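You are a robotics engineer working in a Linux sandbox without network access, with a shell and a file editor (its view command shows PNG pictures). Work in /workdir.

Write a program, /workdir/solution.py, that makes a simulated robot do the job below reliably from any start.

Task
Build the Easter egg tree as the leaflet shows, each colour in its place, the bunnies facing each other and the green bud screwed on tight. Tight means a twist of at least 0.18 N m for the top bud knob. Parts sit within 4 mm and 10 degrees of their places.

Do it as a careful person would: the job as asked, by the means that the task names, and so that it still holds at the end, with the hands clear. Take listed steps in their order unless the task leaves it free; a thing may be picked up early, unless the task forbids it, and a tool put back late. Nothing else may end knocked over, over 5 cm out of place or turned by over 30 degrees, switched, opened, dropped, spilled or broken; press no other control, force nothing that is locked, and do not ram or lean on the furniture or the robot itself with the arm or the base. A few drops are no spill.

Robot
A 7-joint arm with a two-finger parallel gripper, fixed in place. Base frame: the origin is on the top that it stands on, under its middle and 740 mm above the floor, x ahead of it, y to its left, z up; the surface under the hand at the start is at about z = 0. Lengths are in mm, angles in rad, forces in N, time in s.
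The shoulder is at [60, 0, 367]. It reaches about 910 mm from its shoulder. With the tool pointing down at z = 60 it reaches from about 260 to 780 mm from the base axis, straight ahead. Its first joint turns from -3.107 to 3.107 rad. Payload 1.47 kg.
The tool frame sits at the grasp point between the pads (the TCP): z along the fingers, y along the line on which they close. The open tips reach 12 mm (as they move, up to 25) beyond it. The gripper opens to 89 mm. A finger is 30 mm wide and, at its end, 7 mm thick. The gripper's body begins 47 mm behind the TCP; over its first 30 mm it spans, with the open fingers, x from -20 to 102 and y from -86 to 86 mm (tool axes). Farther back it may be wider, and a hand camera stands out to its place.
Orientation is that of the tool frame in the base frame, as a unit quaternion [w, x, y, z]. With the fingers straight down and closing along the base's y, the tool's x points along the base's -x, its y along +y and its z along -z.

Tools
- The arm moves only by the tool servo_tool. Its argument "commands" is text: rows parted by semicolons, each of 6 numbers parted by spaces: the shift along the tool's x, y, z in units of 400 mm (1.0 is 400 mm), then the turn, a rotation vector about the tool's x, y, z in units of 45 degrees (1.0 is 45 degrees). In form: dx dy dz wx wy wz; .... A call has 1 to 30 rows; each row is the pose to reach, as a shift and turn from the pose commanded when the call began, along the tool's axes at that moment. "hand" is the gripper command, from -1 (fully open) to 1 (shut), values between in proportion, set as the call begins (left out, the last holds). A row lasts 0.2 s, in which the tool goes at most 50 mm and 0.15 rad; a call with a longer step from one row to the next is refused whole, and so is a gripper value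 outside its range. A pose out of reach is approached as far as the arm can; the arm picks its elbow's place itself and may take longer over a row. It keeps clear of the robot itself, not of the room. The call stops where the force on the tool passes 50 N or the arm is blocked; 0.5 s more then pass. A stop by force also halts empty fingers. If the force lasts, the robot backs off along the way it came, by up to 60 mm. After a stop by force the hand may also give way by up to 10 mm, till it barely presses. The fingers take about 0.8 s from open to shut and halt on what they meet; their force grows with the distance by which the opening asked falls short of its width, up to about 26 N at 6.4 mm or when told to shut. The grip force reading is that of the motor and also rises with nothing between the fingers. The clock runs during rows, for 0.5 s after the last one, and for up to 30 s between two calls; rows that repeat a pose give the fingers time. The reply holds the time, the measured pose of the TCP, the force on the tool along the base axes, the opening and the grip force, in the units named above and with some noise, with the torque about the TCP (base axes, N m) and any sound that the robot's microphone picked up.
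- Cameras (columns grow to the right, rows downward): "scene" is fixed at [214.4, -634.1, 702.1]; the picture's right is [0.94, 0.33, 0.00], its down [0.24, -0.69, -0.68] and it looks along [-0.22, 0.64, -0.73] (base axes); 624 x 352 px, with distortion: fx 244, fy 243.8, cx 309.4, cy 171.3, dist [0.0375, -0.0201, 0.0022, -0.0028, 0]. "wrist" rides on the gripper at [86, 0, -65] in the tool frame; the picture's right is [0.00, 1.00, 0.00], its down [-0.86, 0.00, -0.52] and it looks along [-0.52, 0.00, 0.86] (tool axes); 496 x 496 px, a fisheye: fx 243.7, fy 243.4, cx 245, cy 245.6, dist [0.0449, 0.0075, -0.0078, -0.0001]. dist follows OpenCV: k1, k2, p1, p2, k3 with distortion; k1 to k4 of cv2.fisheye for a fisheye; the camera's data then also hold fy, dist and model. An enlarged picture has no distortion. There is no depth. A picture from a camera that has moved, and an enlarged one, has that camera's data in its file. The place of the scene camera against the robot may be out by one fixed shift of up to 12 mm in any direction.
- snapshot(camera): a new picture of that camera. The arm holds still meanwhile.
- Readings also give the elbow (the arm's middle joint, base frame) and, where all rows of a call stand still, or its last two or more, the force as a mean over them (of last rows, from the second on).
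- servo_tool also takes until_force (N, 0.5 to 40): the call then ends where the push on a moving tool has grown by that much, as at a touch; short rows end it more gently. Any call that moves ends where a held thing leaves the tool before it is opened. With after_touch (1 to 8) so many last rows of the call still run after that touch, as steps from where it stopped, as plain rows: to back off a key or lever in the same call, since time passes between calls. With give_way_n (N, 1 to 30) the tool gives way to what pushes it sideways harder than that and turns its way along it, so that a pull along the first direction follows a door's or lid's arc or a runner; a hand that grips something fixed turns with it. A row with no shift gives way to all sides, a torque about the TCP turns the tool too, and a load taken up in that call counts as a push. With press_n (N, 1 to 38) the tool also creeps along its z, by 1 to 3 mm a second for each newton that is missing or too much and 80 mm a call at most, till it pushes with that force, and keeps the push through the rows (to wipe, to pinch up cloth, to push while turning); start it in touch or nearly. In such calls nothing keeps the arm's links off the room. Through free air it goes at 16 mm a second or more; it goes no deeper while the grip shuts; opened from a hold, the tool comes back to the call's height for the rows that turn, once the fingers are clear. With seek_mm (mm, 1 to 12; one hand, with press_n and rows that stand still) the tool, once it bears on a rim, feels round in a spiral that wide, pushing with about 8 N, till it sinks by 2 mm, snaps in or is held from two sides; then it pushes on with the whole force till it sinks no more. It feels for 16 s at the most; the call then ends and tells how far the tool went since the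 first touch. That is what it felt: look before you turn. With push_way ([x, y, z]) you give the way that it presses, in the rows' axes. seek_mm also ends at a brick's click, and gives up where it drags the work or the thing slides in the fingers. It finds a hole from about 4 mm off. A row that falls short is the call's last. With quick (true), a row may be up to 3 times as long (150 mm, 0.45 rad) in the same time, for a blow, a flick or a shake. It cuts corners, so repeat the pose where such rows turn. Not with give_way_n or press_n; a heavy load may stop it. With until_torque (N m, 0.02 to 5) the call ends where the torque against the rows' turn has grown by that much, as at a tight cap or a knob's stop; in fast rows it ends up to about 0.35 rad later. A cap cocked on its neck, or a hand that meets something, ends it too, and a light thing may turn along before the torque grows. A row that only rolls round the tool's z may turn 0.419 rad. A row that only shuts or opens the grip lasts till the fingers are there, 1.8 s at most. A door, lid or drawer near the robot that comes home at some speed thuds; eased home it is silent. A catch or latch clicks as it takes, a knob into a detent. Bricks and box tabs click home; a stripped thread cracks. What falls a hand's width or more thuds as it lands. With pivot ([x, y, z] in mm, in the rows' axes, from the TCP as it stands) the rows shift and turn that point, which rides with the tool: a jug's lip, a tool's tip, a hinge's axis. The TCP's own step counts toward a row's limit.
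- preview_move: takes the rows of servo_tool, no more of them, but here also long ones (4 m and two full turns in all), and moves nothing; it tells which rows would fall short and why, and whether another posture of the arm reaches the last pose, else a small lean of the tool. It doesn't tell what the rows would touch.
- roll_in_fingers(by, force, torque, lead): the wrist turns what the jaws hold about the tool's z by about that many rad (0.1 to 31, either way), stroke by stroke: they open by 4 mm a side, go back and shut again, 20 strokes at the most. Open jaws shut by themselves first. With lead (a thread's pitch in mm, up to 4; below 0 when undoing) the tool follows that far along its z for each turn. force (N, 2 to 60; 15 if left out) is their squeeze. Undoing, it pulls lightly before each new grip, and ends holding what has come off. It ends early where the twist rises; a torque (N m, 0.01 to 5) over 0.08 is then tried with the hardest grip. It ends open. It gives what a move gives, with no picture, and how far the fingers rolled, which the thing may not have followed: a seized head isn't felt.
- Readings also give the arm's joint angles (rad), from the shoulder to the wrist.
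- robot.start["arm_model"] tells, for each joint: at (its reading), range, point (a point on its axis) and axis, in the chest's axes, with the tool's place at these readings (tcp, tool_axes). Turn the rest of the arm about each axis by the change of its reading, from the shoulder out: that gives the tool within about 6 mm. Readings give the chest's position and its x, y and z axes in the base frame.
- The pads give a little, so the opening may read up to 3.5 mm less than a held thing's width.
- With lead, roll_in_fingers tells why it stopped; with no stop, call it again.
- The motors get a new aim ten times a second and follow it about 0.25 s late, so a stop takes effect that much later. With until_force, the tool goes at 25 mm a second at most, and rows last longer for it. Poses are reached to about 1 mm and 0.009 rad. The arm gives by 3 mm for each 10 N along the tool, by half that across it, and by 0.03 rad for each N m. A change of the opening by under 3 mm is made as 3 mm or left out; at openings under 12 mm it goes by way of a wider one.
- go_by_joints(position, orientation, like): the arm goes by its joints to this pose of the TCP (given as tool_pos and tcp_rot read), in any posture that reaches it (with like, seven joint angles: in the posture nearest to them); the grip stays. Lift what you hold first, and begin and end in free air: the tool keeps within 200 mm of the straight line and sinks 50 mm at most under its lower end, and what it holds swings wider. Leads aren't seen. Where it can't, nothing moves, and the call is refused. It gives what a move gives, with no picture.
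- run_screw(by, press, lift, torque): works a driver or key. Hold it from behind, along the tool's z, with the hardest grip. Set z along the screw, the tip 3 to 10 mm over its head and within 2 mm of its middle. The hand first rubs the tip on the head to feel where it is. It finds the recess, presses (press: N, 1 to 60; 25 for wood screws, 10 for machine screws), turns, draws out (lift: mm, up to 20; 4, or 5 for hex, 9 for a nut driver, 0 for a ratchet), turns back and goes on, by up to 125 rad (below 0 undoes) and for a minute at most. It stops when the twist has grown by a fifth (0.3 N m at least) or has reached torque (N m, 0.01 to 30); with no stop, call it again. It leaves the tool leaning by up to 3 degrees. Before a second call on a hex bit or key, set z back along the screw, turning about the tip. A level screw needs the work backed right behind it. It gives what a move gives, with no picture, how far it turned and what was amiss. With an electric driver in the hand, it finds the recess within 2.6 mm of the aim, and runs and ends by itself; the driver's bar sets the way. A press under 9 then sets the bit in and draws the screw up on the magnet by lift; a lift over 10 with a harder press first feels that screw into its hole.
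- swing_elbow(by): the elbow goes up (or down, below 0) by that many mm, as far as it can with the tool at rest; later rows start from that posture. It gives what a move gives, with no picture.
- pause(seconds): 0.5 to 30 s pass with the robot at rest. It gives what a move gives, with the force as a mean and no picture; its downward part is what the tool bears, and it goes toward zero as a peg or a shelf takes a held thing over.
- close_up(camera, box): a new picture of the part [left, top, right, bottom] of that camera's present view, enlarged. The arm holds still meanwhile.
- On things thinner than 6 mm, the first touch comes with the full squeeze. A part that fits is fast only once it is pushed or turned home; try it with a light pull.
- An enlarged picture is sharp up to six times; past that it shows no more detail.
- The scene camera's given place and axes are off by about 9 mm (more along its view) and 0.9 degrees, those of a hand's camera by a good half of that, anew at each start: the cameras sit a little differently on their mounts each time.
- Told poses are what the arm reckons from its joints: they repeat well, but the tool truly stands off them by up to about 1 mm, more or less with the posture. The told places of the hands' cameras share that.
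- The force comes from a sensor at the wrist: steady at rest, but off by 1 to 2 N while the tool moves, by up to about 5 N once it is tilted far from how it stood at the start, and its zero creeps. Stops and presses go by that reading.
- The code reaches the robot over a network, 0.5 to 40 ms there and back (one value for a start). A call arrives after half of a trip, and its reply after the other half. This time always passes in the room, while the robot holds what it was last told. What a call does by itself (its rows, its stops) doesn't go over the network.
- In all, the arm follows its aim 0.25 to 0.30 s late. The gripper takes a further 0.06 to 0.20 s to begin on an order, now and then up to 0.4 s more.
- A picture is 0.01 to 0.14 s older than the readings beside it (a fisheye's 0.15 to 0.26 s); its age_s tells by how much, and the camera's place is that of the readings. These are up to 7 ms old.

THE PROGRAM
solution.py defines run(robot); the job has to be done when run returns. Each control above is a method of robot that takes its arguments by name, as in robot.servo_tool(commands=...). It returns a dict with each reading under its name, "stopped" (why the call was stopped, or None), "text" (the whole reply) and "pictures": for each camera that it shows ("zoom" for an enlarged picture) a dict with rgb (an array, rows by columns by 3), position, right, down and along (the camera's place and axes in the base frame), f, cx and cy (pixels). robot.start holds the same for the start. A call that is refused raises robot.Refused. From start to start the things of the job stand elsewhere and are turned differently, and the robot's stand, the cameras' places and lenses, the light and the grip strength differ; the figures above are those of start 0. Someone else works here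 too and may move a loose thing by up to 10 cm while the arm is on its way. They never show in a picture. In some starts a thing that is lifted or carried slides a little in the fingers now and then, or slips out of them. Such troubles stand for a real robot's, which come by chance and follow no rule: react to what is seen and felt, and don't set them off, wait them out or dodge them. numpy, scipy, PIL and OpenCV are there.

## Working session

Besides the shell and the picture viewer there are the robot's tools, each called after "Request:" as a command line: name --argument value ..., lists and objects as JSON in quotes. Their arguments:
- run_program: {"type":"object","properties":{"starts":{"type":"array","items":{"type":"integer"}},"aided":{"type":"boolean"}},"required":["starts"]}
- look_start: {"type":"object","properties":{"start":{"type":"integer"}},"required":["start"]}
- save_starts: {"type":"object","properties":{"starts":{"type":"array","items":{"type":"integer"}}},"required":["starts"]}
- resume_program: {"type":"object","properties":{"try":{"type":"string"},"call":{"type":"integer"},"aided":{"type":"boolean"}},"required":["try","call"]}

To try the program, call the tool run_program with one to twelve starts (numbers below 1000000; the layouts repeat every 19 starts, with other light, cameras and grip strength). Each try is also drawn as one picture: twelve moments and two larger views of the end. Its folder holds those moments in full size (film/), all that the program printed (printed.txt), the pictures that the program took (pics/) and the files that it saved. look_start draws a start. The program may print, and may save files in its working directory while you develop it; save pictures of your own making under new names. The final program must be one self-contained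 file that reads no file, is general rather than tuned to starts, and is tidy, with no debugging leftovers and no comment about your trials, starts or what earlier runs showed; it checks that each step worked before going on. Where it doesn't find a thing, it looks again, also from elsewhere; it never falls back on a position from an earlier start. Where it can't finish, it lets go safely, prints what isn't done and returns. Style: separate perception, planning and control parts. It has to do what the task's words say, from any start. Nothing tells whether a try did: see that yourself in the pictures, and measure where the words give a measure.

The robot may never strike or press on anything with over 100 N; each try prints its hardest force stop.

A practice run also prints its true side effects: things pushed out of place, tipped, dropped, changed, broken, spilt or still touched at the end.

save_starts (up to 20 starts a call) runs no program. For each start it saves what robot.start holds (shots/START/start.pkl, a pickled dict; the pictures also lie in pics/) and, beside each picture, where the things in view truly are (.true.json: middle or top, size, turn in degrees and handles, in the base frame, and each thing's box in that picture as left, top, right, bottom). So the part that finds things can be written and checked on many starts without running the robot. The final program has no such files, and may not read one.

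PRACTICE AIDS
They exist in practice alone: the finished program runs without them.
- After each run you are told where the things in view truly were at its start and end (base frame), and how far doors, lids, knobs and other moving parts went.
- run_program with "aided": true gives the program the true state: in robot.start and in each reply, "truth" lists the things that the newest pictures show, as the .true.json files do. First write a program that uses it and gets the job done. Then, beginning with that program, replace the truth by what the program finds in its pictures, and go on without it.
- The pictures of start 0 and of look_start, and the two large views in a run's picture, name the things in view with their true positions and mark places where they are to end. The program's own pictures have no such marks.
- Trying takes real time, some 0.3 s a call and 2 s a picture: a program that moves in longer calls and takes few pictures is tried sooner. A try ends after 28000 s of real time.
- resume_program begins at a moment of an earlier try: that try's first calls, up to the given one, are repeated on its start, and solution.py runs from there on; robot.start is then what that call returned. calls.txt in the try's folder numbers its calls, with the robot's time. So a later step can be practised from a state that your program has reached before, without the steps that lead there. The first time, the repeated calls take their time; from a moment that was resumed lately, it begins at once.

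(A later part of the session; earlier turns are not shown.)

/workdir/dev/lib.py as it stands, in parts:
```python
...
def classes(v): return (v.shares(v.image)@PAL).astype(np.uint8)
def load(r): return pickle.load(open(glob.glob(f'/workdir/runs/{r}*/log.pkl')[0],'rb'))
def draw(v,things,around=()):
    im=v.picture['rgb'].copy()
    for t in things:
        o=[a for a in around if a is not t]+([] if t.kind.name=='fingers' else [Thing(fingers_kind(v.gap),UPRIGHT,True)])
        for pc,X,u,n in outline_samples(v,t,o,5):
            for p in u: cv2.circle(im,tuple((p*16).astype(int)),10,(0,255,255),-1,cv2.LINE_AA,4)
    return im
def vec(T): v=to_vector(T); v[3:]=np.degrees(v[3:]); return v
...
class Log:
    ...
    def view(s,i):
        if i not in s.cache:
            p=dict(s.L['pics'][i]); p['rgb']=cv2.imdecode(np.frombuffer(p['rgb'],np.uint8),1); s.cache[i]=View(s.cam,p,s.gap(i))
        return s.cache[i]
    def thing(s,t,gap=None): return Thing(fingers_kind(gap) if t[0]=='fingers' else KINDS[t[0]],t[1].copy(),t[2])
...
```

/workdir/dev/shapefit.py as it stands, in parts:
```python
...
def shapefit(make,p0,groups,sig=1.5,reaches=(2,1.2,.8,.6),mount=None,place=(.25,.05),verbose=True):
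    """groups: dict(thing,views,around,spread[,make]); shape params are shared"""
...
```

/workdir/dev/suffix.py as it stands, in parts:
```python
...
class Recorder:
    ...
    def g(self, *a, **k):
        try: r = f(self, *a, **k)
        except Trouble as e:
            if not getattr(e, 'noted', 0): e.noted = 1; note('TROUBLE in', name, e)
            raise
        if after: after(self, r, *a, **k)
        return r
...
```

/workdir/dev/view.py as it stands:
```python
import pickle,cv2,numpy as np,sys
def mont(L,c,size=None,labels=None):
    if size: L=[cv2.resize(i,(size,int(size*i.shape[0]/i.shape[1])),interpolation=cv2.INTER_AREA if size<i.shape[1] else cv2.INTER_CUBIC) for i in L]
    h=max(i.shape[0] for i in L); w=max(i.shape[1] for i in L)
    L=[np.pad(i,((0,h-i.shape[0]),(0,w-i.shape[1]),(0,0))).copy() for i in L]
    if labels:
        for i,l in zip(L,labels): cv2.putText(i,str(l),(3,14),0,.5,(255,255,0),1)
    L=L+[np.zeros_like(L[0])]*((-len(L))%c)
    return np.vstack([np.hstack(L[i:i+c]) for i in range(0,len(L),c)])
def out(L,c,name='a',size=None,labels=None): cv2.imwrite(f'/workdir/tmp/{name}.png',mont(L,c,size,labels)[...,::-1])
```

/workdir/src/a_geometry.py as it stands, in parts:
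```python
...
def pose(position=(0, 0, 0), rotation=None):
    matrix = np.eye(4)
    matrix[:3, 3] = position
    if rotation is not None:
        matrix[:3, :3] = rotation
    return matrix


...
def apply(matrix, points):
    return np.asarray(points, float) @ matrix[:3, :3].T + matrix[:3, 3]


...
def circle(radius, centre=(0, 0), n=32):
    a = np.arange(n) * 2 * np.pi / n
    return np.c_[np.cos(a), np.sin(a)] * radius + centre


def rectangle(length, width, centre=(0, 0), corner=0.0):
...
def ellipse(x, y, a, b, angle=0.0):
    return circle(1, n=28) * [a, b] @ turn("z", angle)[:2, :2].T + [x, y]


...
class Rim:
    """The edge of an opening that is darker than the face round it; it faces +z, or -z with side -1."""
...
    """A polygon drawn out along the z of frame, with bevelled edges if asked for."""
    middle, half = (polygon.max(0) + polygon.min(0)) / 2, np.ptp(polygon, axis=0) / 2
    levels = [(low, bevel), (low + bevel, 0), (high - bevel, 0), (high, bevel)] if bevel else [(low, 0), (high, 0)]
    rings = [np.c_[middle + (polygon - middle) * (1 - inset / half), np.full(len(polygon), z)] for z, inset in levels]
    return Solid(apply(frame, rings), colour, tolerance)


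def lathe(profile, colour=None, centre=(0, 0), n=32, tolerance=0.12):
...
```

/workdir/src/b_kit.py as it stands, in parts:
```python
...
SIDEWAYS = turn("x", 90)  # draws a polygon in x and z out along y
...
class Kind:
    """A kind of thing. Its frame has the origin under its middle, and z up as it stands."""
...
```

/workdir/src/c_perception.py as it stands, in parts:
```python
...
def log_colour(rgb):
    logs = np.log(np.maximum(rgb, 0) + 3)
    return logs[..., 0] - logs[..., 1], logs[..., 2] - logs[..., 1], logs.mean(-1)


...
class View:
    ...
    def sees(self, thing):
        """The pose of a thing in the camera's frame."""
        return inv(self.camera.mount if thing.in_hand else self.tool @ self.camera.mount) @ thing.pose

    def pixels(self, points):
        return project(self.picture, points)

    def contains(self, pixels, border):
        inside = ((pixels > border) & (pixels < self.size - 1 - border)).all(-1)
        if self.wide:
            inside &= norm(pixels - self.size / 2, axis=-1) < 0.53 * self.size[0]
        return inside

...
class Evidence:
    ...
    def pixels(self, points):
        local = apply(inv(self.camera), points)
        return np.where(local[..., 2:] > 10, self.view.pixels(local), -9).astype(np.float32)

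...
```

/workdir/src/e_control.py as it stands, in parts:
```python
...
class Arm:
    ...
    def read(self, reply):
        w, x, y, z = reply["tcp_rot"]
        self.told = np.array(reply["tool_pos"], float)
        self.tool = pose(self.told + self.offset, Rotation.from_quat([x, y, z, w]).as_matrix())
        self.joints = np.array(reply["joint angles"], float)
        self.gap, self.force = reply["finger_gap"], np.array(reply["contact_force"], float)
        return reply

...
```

View /workdir/tmp/a.png

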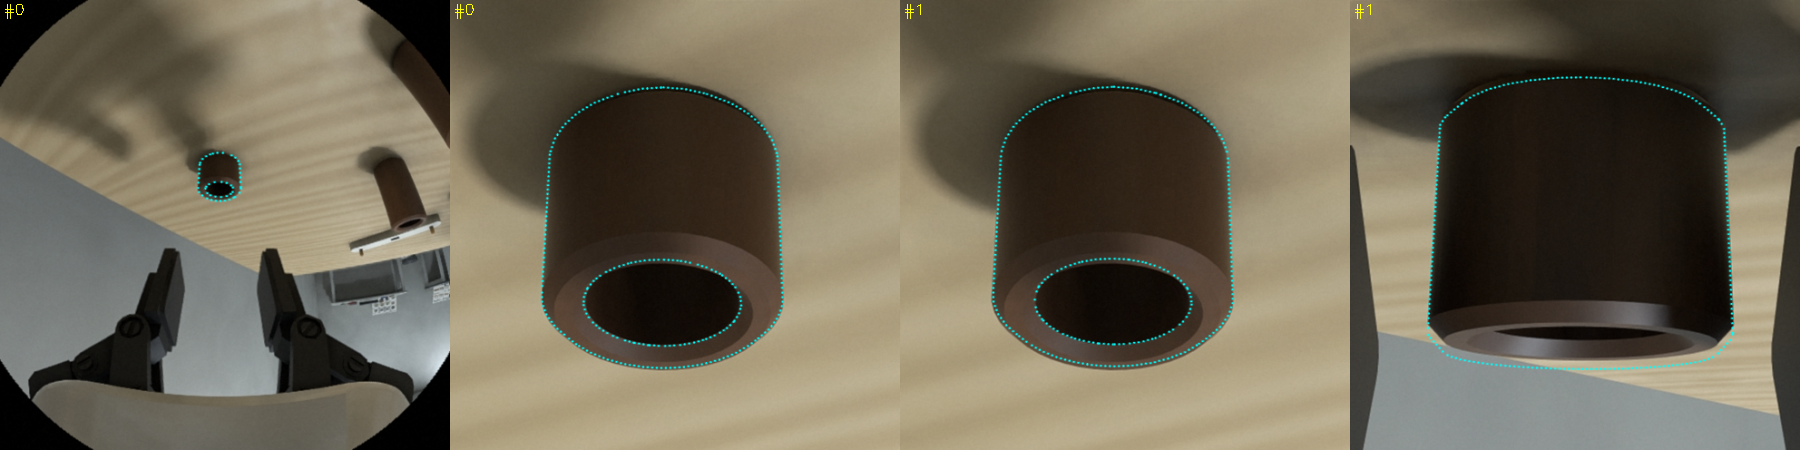

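```bash
cd /workdir && python3 - <<'E'
exec(open('/workdir/dev/shapefit.py').read())
def smake(P): return Kind('s','brown',[lathe([(P['r']-P['c'],0),(P['r'],P['d']),(P['r'],P['h']-P['d']),(P['r']-P['c'],P['h'])],'brown')],[],[Rim(circle(P['ri']),P['h']-P['di'])])
G=Log('021'); f=G.fits[1]; t=G.thing(f['guesses'][0]['thing']); t.pose=pose(t.pose[:3,3]); gs=[dict(thing=t,views=[G.view(i) for i,_ in f['views']],spread=[2,2,1,.05,.05,.001])]
shapefit(smake,dict(r=13.75,c=1.5,d=1.5,h=21.5,ri=9,di=1.5),gs); print(vec(t.pose))
ims=[draw(v,[t]) for v in gs[0]['views'][1:]]
def bmake(P):
    pcs=[(rectangle(P['tl'],P['th'],(0,P['th']/2)),P['w']),(ellipse(P['bx'],P['bz'],P['ba'],P['bb']),P['w']),(ellipse(P['hx'],P['hz'],P['ha'],P['hb']),P['w']),(ellipse(P['tx'],P['tz'],P['tr'],P['tr']),P['w2']),
      (ellipse(P['e1x'],P['e1z'],P['e1a'],P['e1b'],P['e1t']),P['w2']),(ellipse(P['e2x'],P['e2z'],P['e2a'],P['e2b'],P['e2t']),P['w2'])]
    return lambda c:Kind(c+' bunny',c,[prism(pl,-h,h,c,P['bv'],SIDEWAYS) for pl,h in pcs],period=360)
mw=lambda P:bmake(P)('white'); mb=lambda P:bmake(P)('brown'); gs=[]
G=Log('020'); S=Log('019'); S.cam=G.cam
for n,m in ((1,mw),(11,mb)):
    f=G.fits[n]; t=G.thing(f['guesses'][0]['thing']); sv=[S.view(i) for i in list(range(1,28))+[30,31,33,34,35,36,37,38,39,40,41,42]+list(range(43,63))]
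    sv=[v for v in sv if v.contains(v.pixels(apply(v.sees(t),t.kind.centre)),20) and apply(v.sees(t),t.kind.centre)[2]>0]
    gs.append(dict(thing=t,views=[G.view(i) for i,_ in f['views']]+sv,spread=[2,2,.5,.05,.05,1],make=m)); print(len(sv))
shapefit(None,dict(tl=30,th=14,w=7,bx=-1.9,bz=25.4,ba=18.6,bb=15.8,hx=13.2,hz=43.3,ha=11.75,hb=8.9,tx=-20.5,tz=24,tr=5,w2=4.6,e1x=3.3,e1z=60.2,e1a=3.7,e1b=13.4,e1t=21,e2x=11,e2z=63.6,e2a=3.4,e2b=11.7,e2t=-1,bv=.7),gs)
print([vec(g['thing'].pose) for g in gs])
L=load('007_start8')
ims+=[L[i]['pic']['rgb'] if 'pic' in L[i] else None for i in (5,6)]
out(ims,4,'a',450)
E
```

```text
r 13.32±0.09, c 0.95±0.17, d 1.00±0.15, h 23.27±0.28, ri 8.80±0.06, di 1.46±0.13 | med 0.106 support 0.53
[344.06 614.84  -0.64   0.01  -0.02   0.  ]
24
24
tl 30.03±0.16, th 14.25±0.93, w 6.97±0.02, bx -1.71±0.14, bz 25.72±0.19, ba 19.10±0.13, bb 16.40±0.25, hx 12.36±0.13, hz 42.45±0.21, ha 12.53±0.09, hb 9.42±0.22, tx -20.25±0.37, tz 19.94±0.22, tr 5.38±0.34, w2 4.74±0.02, e1x 3.25±0.29, e1z 60.50±0.61, e1a 3.83±0.19, e1b 13.12±0.66, e1t 19.83±0.90, e2x 11.12±0.14, e2z 62.66±0.36, e2a 3.31±0.11, e2b 12.61±0.35, e2t -0.99±0.93, bv 1.12±0.05 | med 0.141 support 0.65
[array([ 221.15, -134.12,    0.  ,   -0.04,    0.27,  -64.9 ]), array([336.13, -70.  ,  -0.18,  -0.45,   0.26, -52.29])]
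```

View /workdir/tmp/a.png

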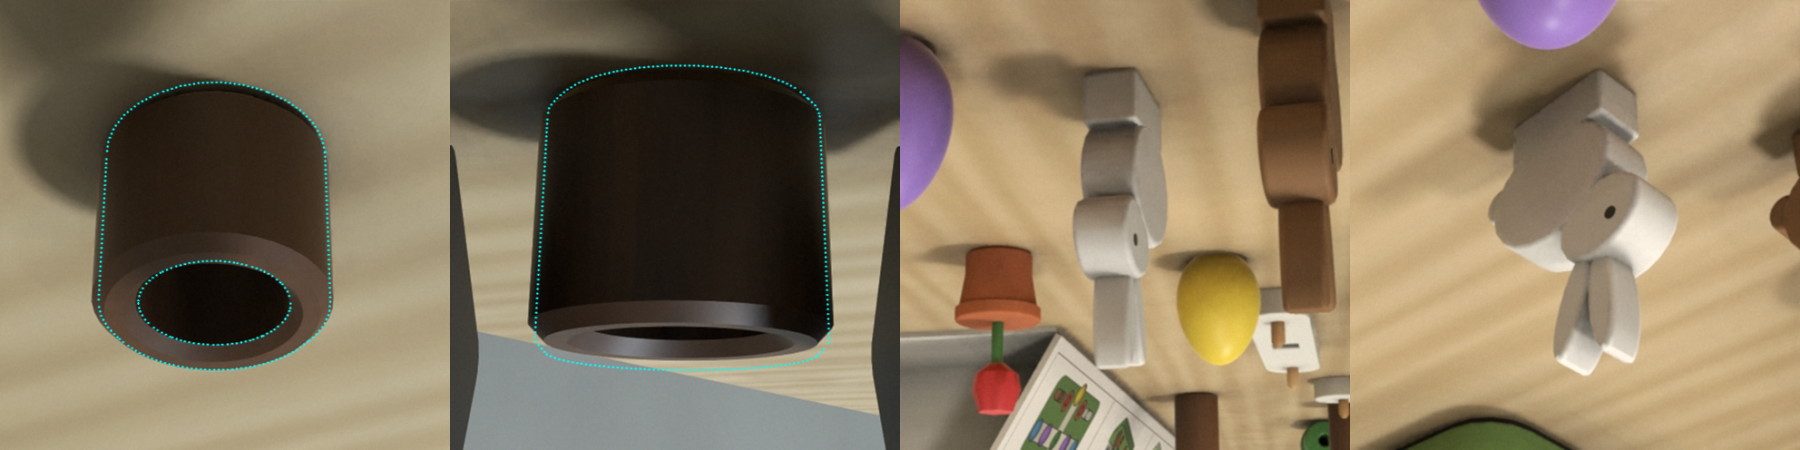

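```bash
cd /workdir && python3 - <<'E'
exec(open('/workdir/dev/lib.py').read())
G=Log('021'); H=Log('020')
out([classes(G.view(2)),classes(G.view(3)),classes(H.view(3)),classes(H.view(13))],4,'a',400)
v=G.view(3); print(v.wood_light,G.cam.wood)
for y in (80,100,200,320,340,360,385,392): print(y,v.image[y,250],np.array(log_colour(v.image[y,250]))-G.cam.wood)
E
```

```text
5.0003457 [ 0.08 -0.21  4.82]
80 [18.83 11.13  3.66] [ 0.35 -0.54 -2.27]
100 [27.47 20.16 13.76] [ 0.19 -0.11 -1.69]
200 [30.54 24.33 18.2 ] [ 0.12 -0.04 -1.53]
320 [27.34 22.49 17.53] [ 0.09 -0.   -1.59]
340 [66.3  55.74 50.28] [ 0.08  0.11 -0.72]
360 [31.13 26.46 22.6 ] [ 0.06  0.07 -1.43]
385 [70.26 61.73 58.73] [ 0.04  0.16 -0.62]
392 [69.12 61.16 56.25] [ 0.03  0.13 -0.64]
```

View /workdir/tmp/a.png

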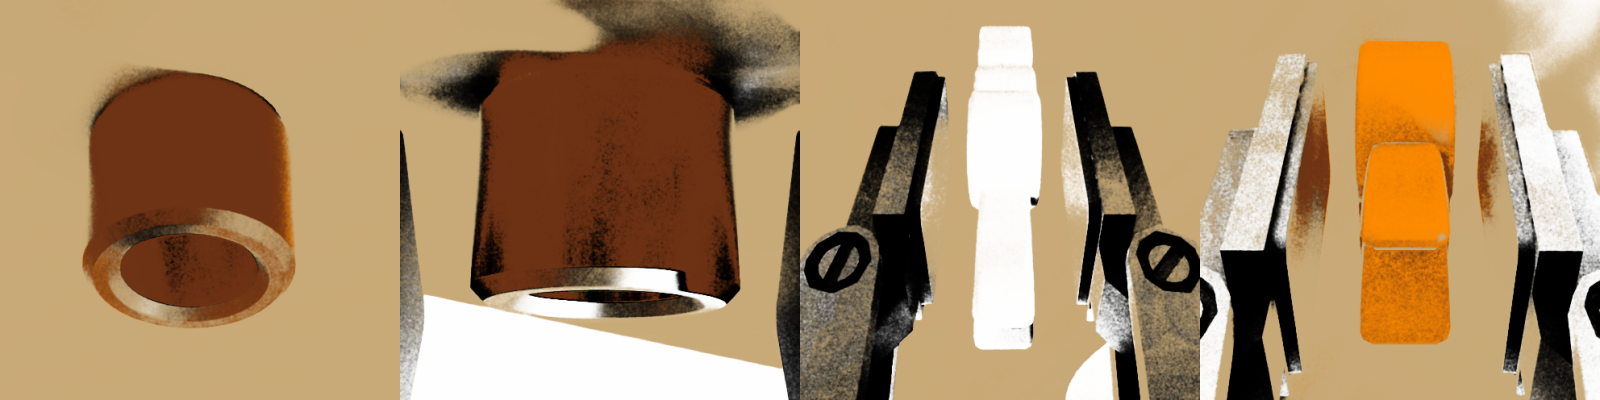

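```bash
cd /workdir; wc -l src/*; cat src/a_geometry.py src/b_kit.py
```

```text
  153 src/a_geometry.py
  185 src/b_kit.py
  651 src/c_perception.py
  381 src/d_planning.py
  154 src/e_control.py
  168 src/f_job.py
 1692 total
"""Builds the Easter egg tree with one arm and the camera on its hand.

Sections: geometry, the kit, perception, planning, control, and the job itself.
Lengths are in mm and angles in degrees unless a name says otherwise; poses are 4 x 4 matrices.
"""
import functools
import itertools
from dataclasses import dataclass, field

import cv2
import numpy as np
from scipy.spatial.transform import Rotation

# ======================================================================================
# Geometry
# ======================================================================================

inv = np.linalg.inv
norm = np.linalg.norm


def pose(position=(0, 0, 0), rotation=None):
    matrix = np.eye(4)
    matrix[:3, 3] = position
    if rotation is not None:
        matrix[:3, :3] = rotation
    return matrix


def shift(x=0.0, y=0.0, z=0.0):
    return pose((x, y, z))


def turn(axis, angle):
    i, j = {"x": (1, 2), "y": (2, 0), "z": (0, 1)}[axis]
    matrix = np.eye(4)
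    matrix[i, i] = matrix[j, j] = np.cos(np.radians(angle))
    matrix[j, i] = np.sin(np.radians(angle))
    matrix[i, j] = -matrix[j, i]
    return matrix


def from_vector(v):
    """The pose for a shift and a rotation vector (rad)."""
    return pose(v[:3], Rotation.from_rotvec(v[3:]).as_matrix())


def to_vector(matrix):
    return np.r_[matrix[:3, 3], Rotation.from_matrix(matrix[:3, :3]).as_rotvec()]


def apply(matrix, points):
    return np.asarray(points, float) @ matrix[:3, :3].T + matrix[:3, 3]


def unit(v):
    return v / (norm(v, axis=-1, keepdims=True) + 1e-12)


def wrap(angle):
    return (angle + 180) % 360 - 180


def heading(v):
    return np.degrees(np.arctan2(v[1], v[0]))


def angle_between(a, b):
    return np.degrees(np.arccos(np.clip(unit(a) @ unit(b), -1, 1)))


def circle(radius, centre=(0, 0), n=32):
    a = np.arange(n) * 2 * np.pi / n
    return np.c_[np.cos(a), np.sin(a)] * radius + centre


def rectangle(length, width, centre=(0, 0), corner=0.0):
    signs = np.array([[1, 1], [-1, 1], [-1, -1], [1, -1]])
    corners = signs * [length / 2 - corner, width / 2 - corner] + centre
    if not corner:
        return corners
    arcs = (np.arange(4)[:, None] + np.linspace(0, 1, 7)) * np.pi / 2
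    return (corners[:, None] + corner * np.dstack([np.cos(arcs), np.sin(arcs)])).reshape(-1, 2)


def ellipse(x, y, a, b, angle=0.0):
    return circle(1, n=28) * [a, b] @ turn("z", angle)[:2, :2].T + [x, y]


class Solid:
    """A convex piece of one colour, lofted through rings of equally many points; true to within tolerance."""

    def __init__(self, rings, colour=None, tolerance=0.12):
        rings = np.asarray(rings, float)
        count, n, _ = rings.shape
        self.colour, self.tolerance = colour, tolerance
        self.points = points = rings.reshape(-1, 3)
        self.centre = points.mean(0)
        self.radius = norm(points - self.centre, axis=1).max()
        ring, i = np.mgrid[:count, :n]
        this, after, before = ring * n + i, ring * n + (i + 1) % n, ring * n + (i - 1) % n
        sides = np.cross(points[after[1:]] - points[this[:-1]], points[this[1:]] - points[after[:-1]])
        cap = np.cross(rings[0], np.roll(rings[0], 1, 0)).sum(0)
        normals = unit(np.r_[sides.reshape(-1, 3), [cap, cap]])
        anchors = np.r_[points[this[:-1].ravel()], rings[[0, -1], 0]]
        self.normals = normals * np.sign(((anchors - self.centre) * normals).sum(1))[:, None]
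        self.offsets = (self.normals * anchors).sum(1)
        bottom, top = (count - 1) * n, (count - 1) * n + 1
        below, above = np.where(ring == 0, bottom, this - n), np.where(ring == count - 1, top, this)
        self.edges = np.r_[np.c_[this.ravel(), after.ravel()], np.c_[this[:-1].ravel(), this[1:].ravel()]]
        self.faces = np.r_[np.c_[below.ravel(), above.ravel()], np.c_[this[:-1].ravel(), before[:-1].ravel()]]

    def outline(self, eye):
        """The ends of the edges that bound the solid as it is seen from eye."""
        front = (self.normals @ eye > self.offsets)[self.faces]
        return self.points[self.edges[front[:, 0] != front[:, 1]]]

    def hides(self, eye, points, margin):
        """Which of the points lie in or behind the solid, grown by margin."""
        rays, to_centre = points - eye, self.centre - eye
        along = np.clip(rays @ to_centre / (rays * rays).sum(1), 0, 1)
        near = norm(along[:, None] * rays - to_centre, axis=1) < self.radius + 2 * margin
        if near.any():
            rate = rays[near] @ self.normals.T + 1e-9
            crossing = (self.offsets + margin - self.normals @ eye) / rate
            near[near] = np.where(rate < 0, crossing, 0).max(1) < np.where(rate > 0, crossing, 1).min(1).clip(max=1)
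        return near


class Rim:
    """The edge of an opening that is darker than the face round it; it faces +z, or -z with side -1."""

    colour, tolerance = None, 0.12

    def __init__(self, polygon, z, side=1):
        self.points = np.c_[polygon, np.full(len(polygon), z)]
        self.centre, self.side = self.points.mean(0), side

    def outline(self, eye):
        seen = self.side * unit(eye - self.centre)[2] > 0.15
        return np.stack([self.points, np.roll(self.points, 1, 0)], 1)[: len(self.points) * seen]


def prism(polygon, low, high, colour=None, bevel=0.0, frame=np.eye(4), tolerance=0.12):
    """A polygon drawn out along the z of frame, with bevelled edges if asked for."""
    middle, half = (polygon.max(0) + polygon.min(0)) / 2, np.ptp(polygon, axis=0) / 2
    levels = [(low, bevel), (low + bevel, 0), (high - bevel, 0), (high, bevel)] if bevel else [(low, 0), (high, 0)]
    rings = [np.c_[middle + (polygon - middle) * (1 - inset / half), np.full(len(polygon), z)] for z, inset in levels]
    return Solid(apply(frame, rings), colour, tolerance)


def lathe(profile, colour=None, centre=(0, 0), n=32, tolerance=0.12):
    return Solid([np.c_[circle(r, centre, n), np.full(n, z)] for r, z in profile], colour, tolerance)


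# ======================================================================================
# The kit, the leaflet's plan and the shape of the robot
# ======================================================================================

UPRIGHT = np.eye(4)
SIDEWAYS = turn("x", 90)  # draws a polygon in x and z out along y

STAND_TOP, POST_TOP, STUD_TOP = 22.0, 180.0, 194.0
POST = (0.0, 20.0)
SLOT_X, RECESS_X, FRONT_ROW_Y = 90.0, 43.0, -34.0
SOCKET_DEPTH = 8.0
BRANCH_THICKNESS, PEG_TOP = 12.0, 23.0
THREAD_LEAD, TIGHT_TORQUE = 1.25, 0.18


@dataclass(eq=False)
class Block:
    """An upright box with rounded corners, in its own frame: what the planner keeps clear of."""

    frame: np.ndarray
    half: np.ndarray
    corner: float = 0.0


def block(length, width, low, high, centre=(0, 0), corner=0.0):
    return Block(shift(*centre, (low + high) / 2), np.array([length, width, high - low]) / 2, corner)


def column(radius, low, high, centre=(0, 0)):
    return block(2 * radius, 2 * radius, low, high, centre, radius)


@dataclass(eq=False)
class Kind:
    """A kind of thing. Its frame has the origin under its middle, and z up as it stands."""

    name: str
    colour: str
    solids: list
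    blocks: list = field(default_factory=list)
    rims: list = field(default_factory=list)
    period: float = 0.0  # the turn about z after which it is the same again; 0 if it is round
    lying: list = field(default_factory=list)  # the turns that lay it down in its other ways of resting

    def __post_init__(self):
        self.points = np.vstack([solid.points for solid in self.solids])
        self.centre = (self.points.max(0) + self.points.min(0)) / 2
        self.radius = norm(self.points - self.centre, axis=1).max()

    def resting(self, attitude):
        """The pose in which it rests in that attitude on z = 0, with its middle over the origin."""
        x, y, _ = apply(attitude, self.centre)
        return shift(-x, -y, -apply(attitude, self.points)[:, 2].min()) @ attitude


def egg_kind(colour):
    t = np.linspace(np.arccos(1 - 3.65 / 22.63), np.pi - 0.08, 18)
    z = -np.cos(t)
    profile = np.c_[16.1 * np.sin(t) * (1 - 0.14 * z - 0.02 * z * z), (z + 1) * 22.63 - 3.65]
    return Kind(colour + " egg", colour, [lathe(profile, colour)],
                [column(16.2, 0, 31), column(11, 31, 41.5)], lying=[turn("y", 90)])


def sleeve_kind(name, height):
    wall = lathe([(12.25, 0), (13.75, 1.5), (13.75, height - 1.5), (12.25, height)], "brown")
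    bore = [Rim(circle(9), height - 1.2), Rim(circle(9), 1.2, -1)]
    return Kind(name, "brown", [wall], [column(13.75, 0, height)], bore, lying=[turn("y", 90)])


def branch_kind(name, length, pegs):
    places = [(side * x, 0) for x in pegs for side in (-1, 1)]
    peg = [(3, BRANCH_THICKNESS), (3, PEG_TOP - 1.2), (2, PEG_TOP)]
    solids = [prism(rectangle(length, 28, corner=12), 0, BRANCH_THICKNESS, "white", bevel=0.6)]
    solids += [lathe(peg, "timber", place, 12) for place in places]
    blocks = [block(length, 28, 0, BRANCH_THICKNESS, corner=12)] + [column(3, 0, PEG_TOP, place) for place in places]
    return Kind(name, "white", solids, blocks, [Rim(rectangle(12.6, 12.6), BRANCH_THICKNESS)], period=180)


def bunny_kind(colour):
    pieces = [(rectangle(30, 14, (0, 7)), 7), (ellipse(-1.9, 25.4, 18.6, 15.8), 7), (ellipse(13.2, 43.3, 11.75, 8.9), 7),
              (ellipse(-20.5, 24, 5, 5), 4.6), (ellipse(3.3, 60.2, 3.7, 13.4, 21), 4.6),
              (ellipse(11, 63.6, 3.4, 11.7, -1), 4.6)]
    solids = [prism(polygon, -half, half, colour, 0.7, SIDEWAYS) for polygon, half in pieces]
    blocks = [block(30, 14, 0, 14), block(51, 14, 12, 52), block(20, 10, 52, 76, (4.5, 0))]
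    return Kind(colour + " bunny", colour, solids, blocks, period=360, lying=[turn("x", 90), turn("x", -90)])


EGGS = {colour: egg_kind(colour) for colour in ("blue", "pink", "yellow", "purple")}
SHORT_SLEEVE, LONG_SLEEVE = sleeve_kind("short sleeve", 22), sleeve_kind("long sleeve", 50)
LONG_BRANCH = branch_kind("long branch", 250, (60, 108))
MEDIUM_BRANCH = branch_kind("medium branch", 176, (70,))
SHORT_BRANCH = branch_kind("short branch", 144, (56,))
WHITE_BUNNY, BROWN_BUNNY = bunny_kind("white"), bunny_kind("brown")
TULIP = Kind(
    "tulip", "clay",
    [lathe([(11.9, 0), (12.73, 0.86), (13.66, 21.3)], "clay"), lathe([(16.1, 21.3), (16.1, 26)], "clay"),
     lathe([(2, 26), (2, 43)], None, n=8),
     lathe([(2.5, 43), (8.1, 47), (9.1, 53), (6.6, 61)], "red", n=12, tolerance=1)],
    [column(14, 0, 22), column(16, 22, 27), column(9, 27, 61)], lying=[turn("y", 81.5), turn("y", 103)])
BUD = Kind(
    "bud", "leaf",
    [lathe([(13, 0), (14, 1), (14, 16)], "leaf"),
     lathe([(14, 16), (15.6, 22), (15.6, 32), (11, 41.4), (1.5, 52.2)], "leaf")],
    [column(15.6, 0, 40), column(10, 40, 52)], [Rim(circle(4), 0.5, -1)], lying=[turn("y", 88)])
STAND = Kind(
    "stand", "green",
    [prism(rectangle(259.6, 119.6, corner=20), 2, STAND_TOP, "green", bevel=0.3),
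     prism(rectangle(12, 12, POST, 0.9), STAND_TOP, POST_TOP, "timber"),
     lathe([(4, POST_TOP), (4, STUD_TOP - 1), (3, STUD_TOP)], "white", POST, 16)],
    [block(260, 120, 0, STAND_TOP, corner=20), block(12, 12, 0, POST_TOP, POST), column(4, 0, STUD_TOP, POST)],
    [Rim(polygon, STAND_TOP) for side in (-1, 1) for polygon in
     (rectangle(32, 16.1, (side * SLOT_X, FRONT_ROW_Y)), circle(14.05, (side * RECESS_X, FRONT_ROW_Y)))],
    period=360)


LEAFLET_FACE = shift(0, -103, 0) @ turn("x", -26.4)
LEAFLET = Kind(
    "leaflet", "white",
    [prism(rectangle(420, 2), 0, 297, "white", frame=LEAFLET_FACE), prism(rectangle(420, 190, (0, -8)), 0, 2, "white")],
    [Block(LEAFLET_FACE @ shift(0, 50, 148), np.array([215, 55, 154])), block(430, 120, 0, 272, (0, 80))], period=360)

FIRST_AXIS = np.array([60.0, 0.0, 0.0])
ROBOT_BASE = Kind(
    "robot base", "dark",
    [prism(rectangle(277, 348, (0.5, 44)), 72, 100), lathe([(80, 0), (80, 72)], None, FIRST_AXIS[:2], 16),
     lathe([(66, 100), (52, 420)], None, FIRST_AXIS[:2], 16), lathe([(45, 100), (30, 420)], None, (-110, 170), 12)],
    [block(275, 346, 72, 100, (0.5, 44)), column(78, 0, 72, FIRST_AXIS[:2]), column(64, 100, 112, FIRST_AXIS[:2]),
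     column(48, 100, 420, FIRST_AXIS[:2]), column(40, 100, 900, (-110, 170))])

CAMERA_MOUNT = pose((86.3, 0, -64.5), np.array([[0, 1, 0], [-0.8559, 0, -0.5172], [-0.5172, 0, 0.8559]]).T)
WIDEST_GAP = 88.8


def fingertip(gap):
    """How far the fingertips reach beyond the tool's origin."""
    return np.sqrt(55**2 - (gap / 2 - 9) ** 2) - 29.7


def fingers_kind(gap):
    """The fingers as the camera sees them; the links and the housing, without colour, only hide things."""
    tip, solids = fingertip(gap), []
    for side in (-1, 1):
        inner, frame = gap / 2, turn("x", -90) if side > 0 else turn("z", 180) @ turn("x", -90)
        solids += [prism(rectangle(29.2, 37.3, (0, 19.6 - tip), 2.6), inner, inner + 2, "dark", frame=frame),
                   prism(rectangle(32.2, 40, (0, 20 - tip), 3.7), inner + 2, inner + 6.95, "dark", frame=frame),
                   prism(rectangle(34, 26, (0, 33 - tip)), inner + 2, inner + 14, frame=frame),
                   prism(rectangle(44, 50, (0, 60 - tip)), inner - 2, inner + 50, frame=frame)]
    solids.append(prism(rectangle(56, 130, (4, 0)), -70, -44))
    return Kind("fingers", "dark", solids)


@dataclass(eq=False)
class Step:
    """One part of the leaflet: its place in the stand's frame, how far it slides in, and the step that it rests on."""

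    kind: Kind
    seat: np.ndarray
    depth: float
    support: "Step" = None

    @property
    def on_post(self):
        return np.allclose(self.seat[:2, 3], POST)


def leaflet_steps():
    steps = [Step(TULIP, shift(side * RECESS_X, FRONT_ROW_Y, STAND_TOP - SOCKET_DEPTH), SOCKET_DEPTH) for side in (-1, 1)]
    steps += [Step(kind, shift(side * SLOT_X, FRONT_ROW_Y, STAND_TOP - SOCKET_DEPTH) @ turn("z", 90 + 90 * side), SOCKET_DEPTH)
              for kind, side in ((WHITE_BUNNY, -1), (BROWN_BUNNY, 1))]
    height = STAND_TOP
    tiers = [(SHORT_SLEEVE, LONG_BRANCH, 0, {"pink": 60, "blue": 108}),
             (LONG_SLEEVE, MEDIUM_BRANCH, 90, {"yellow": 70}), (LONG_SLEEVE, SHORT_BRANCH, 0, {"purple": 56})]
    for sleeve, kind, angle, eggs in tiers:
        steps.append(Step(sleeve, shift(*POST, height), STUD_TOP - height))
        height += np.ptp(sleeve.points[:, 2])
        branch = Step(kind, shift(*POST, height) @ turn("z", angle), STUD_TOP - height)
        steps.append(branch)
        height += BRANCH_THICKNESS
        if kind is SHORT_BRANCH:
            steps.append(Step(BUD, shift(*POST, height), STUD_TOP - height))
        steps += [Step(EGGS[colour], branch.seat @ shift(side * x, 0, BRANCH_THICKNESS), PEG_TOP - BRANCH_THICKNESS, branch)
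                  for colour, x in eggs.items() for side in (-1, 1)]
    return steps
```

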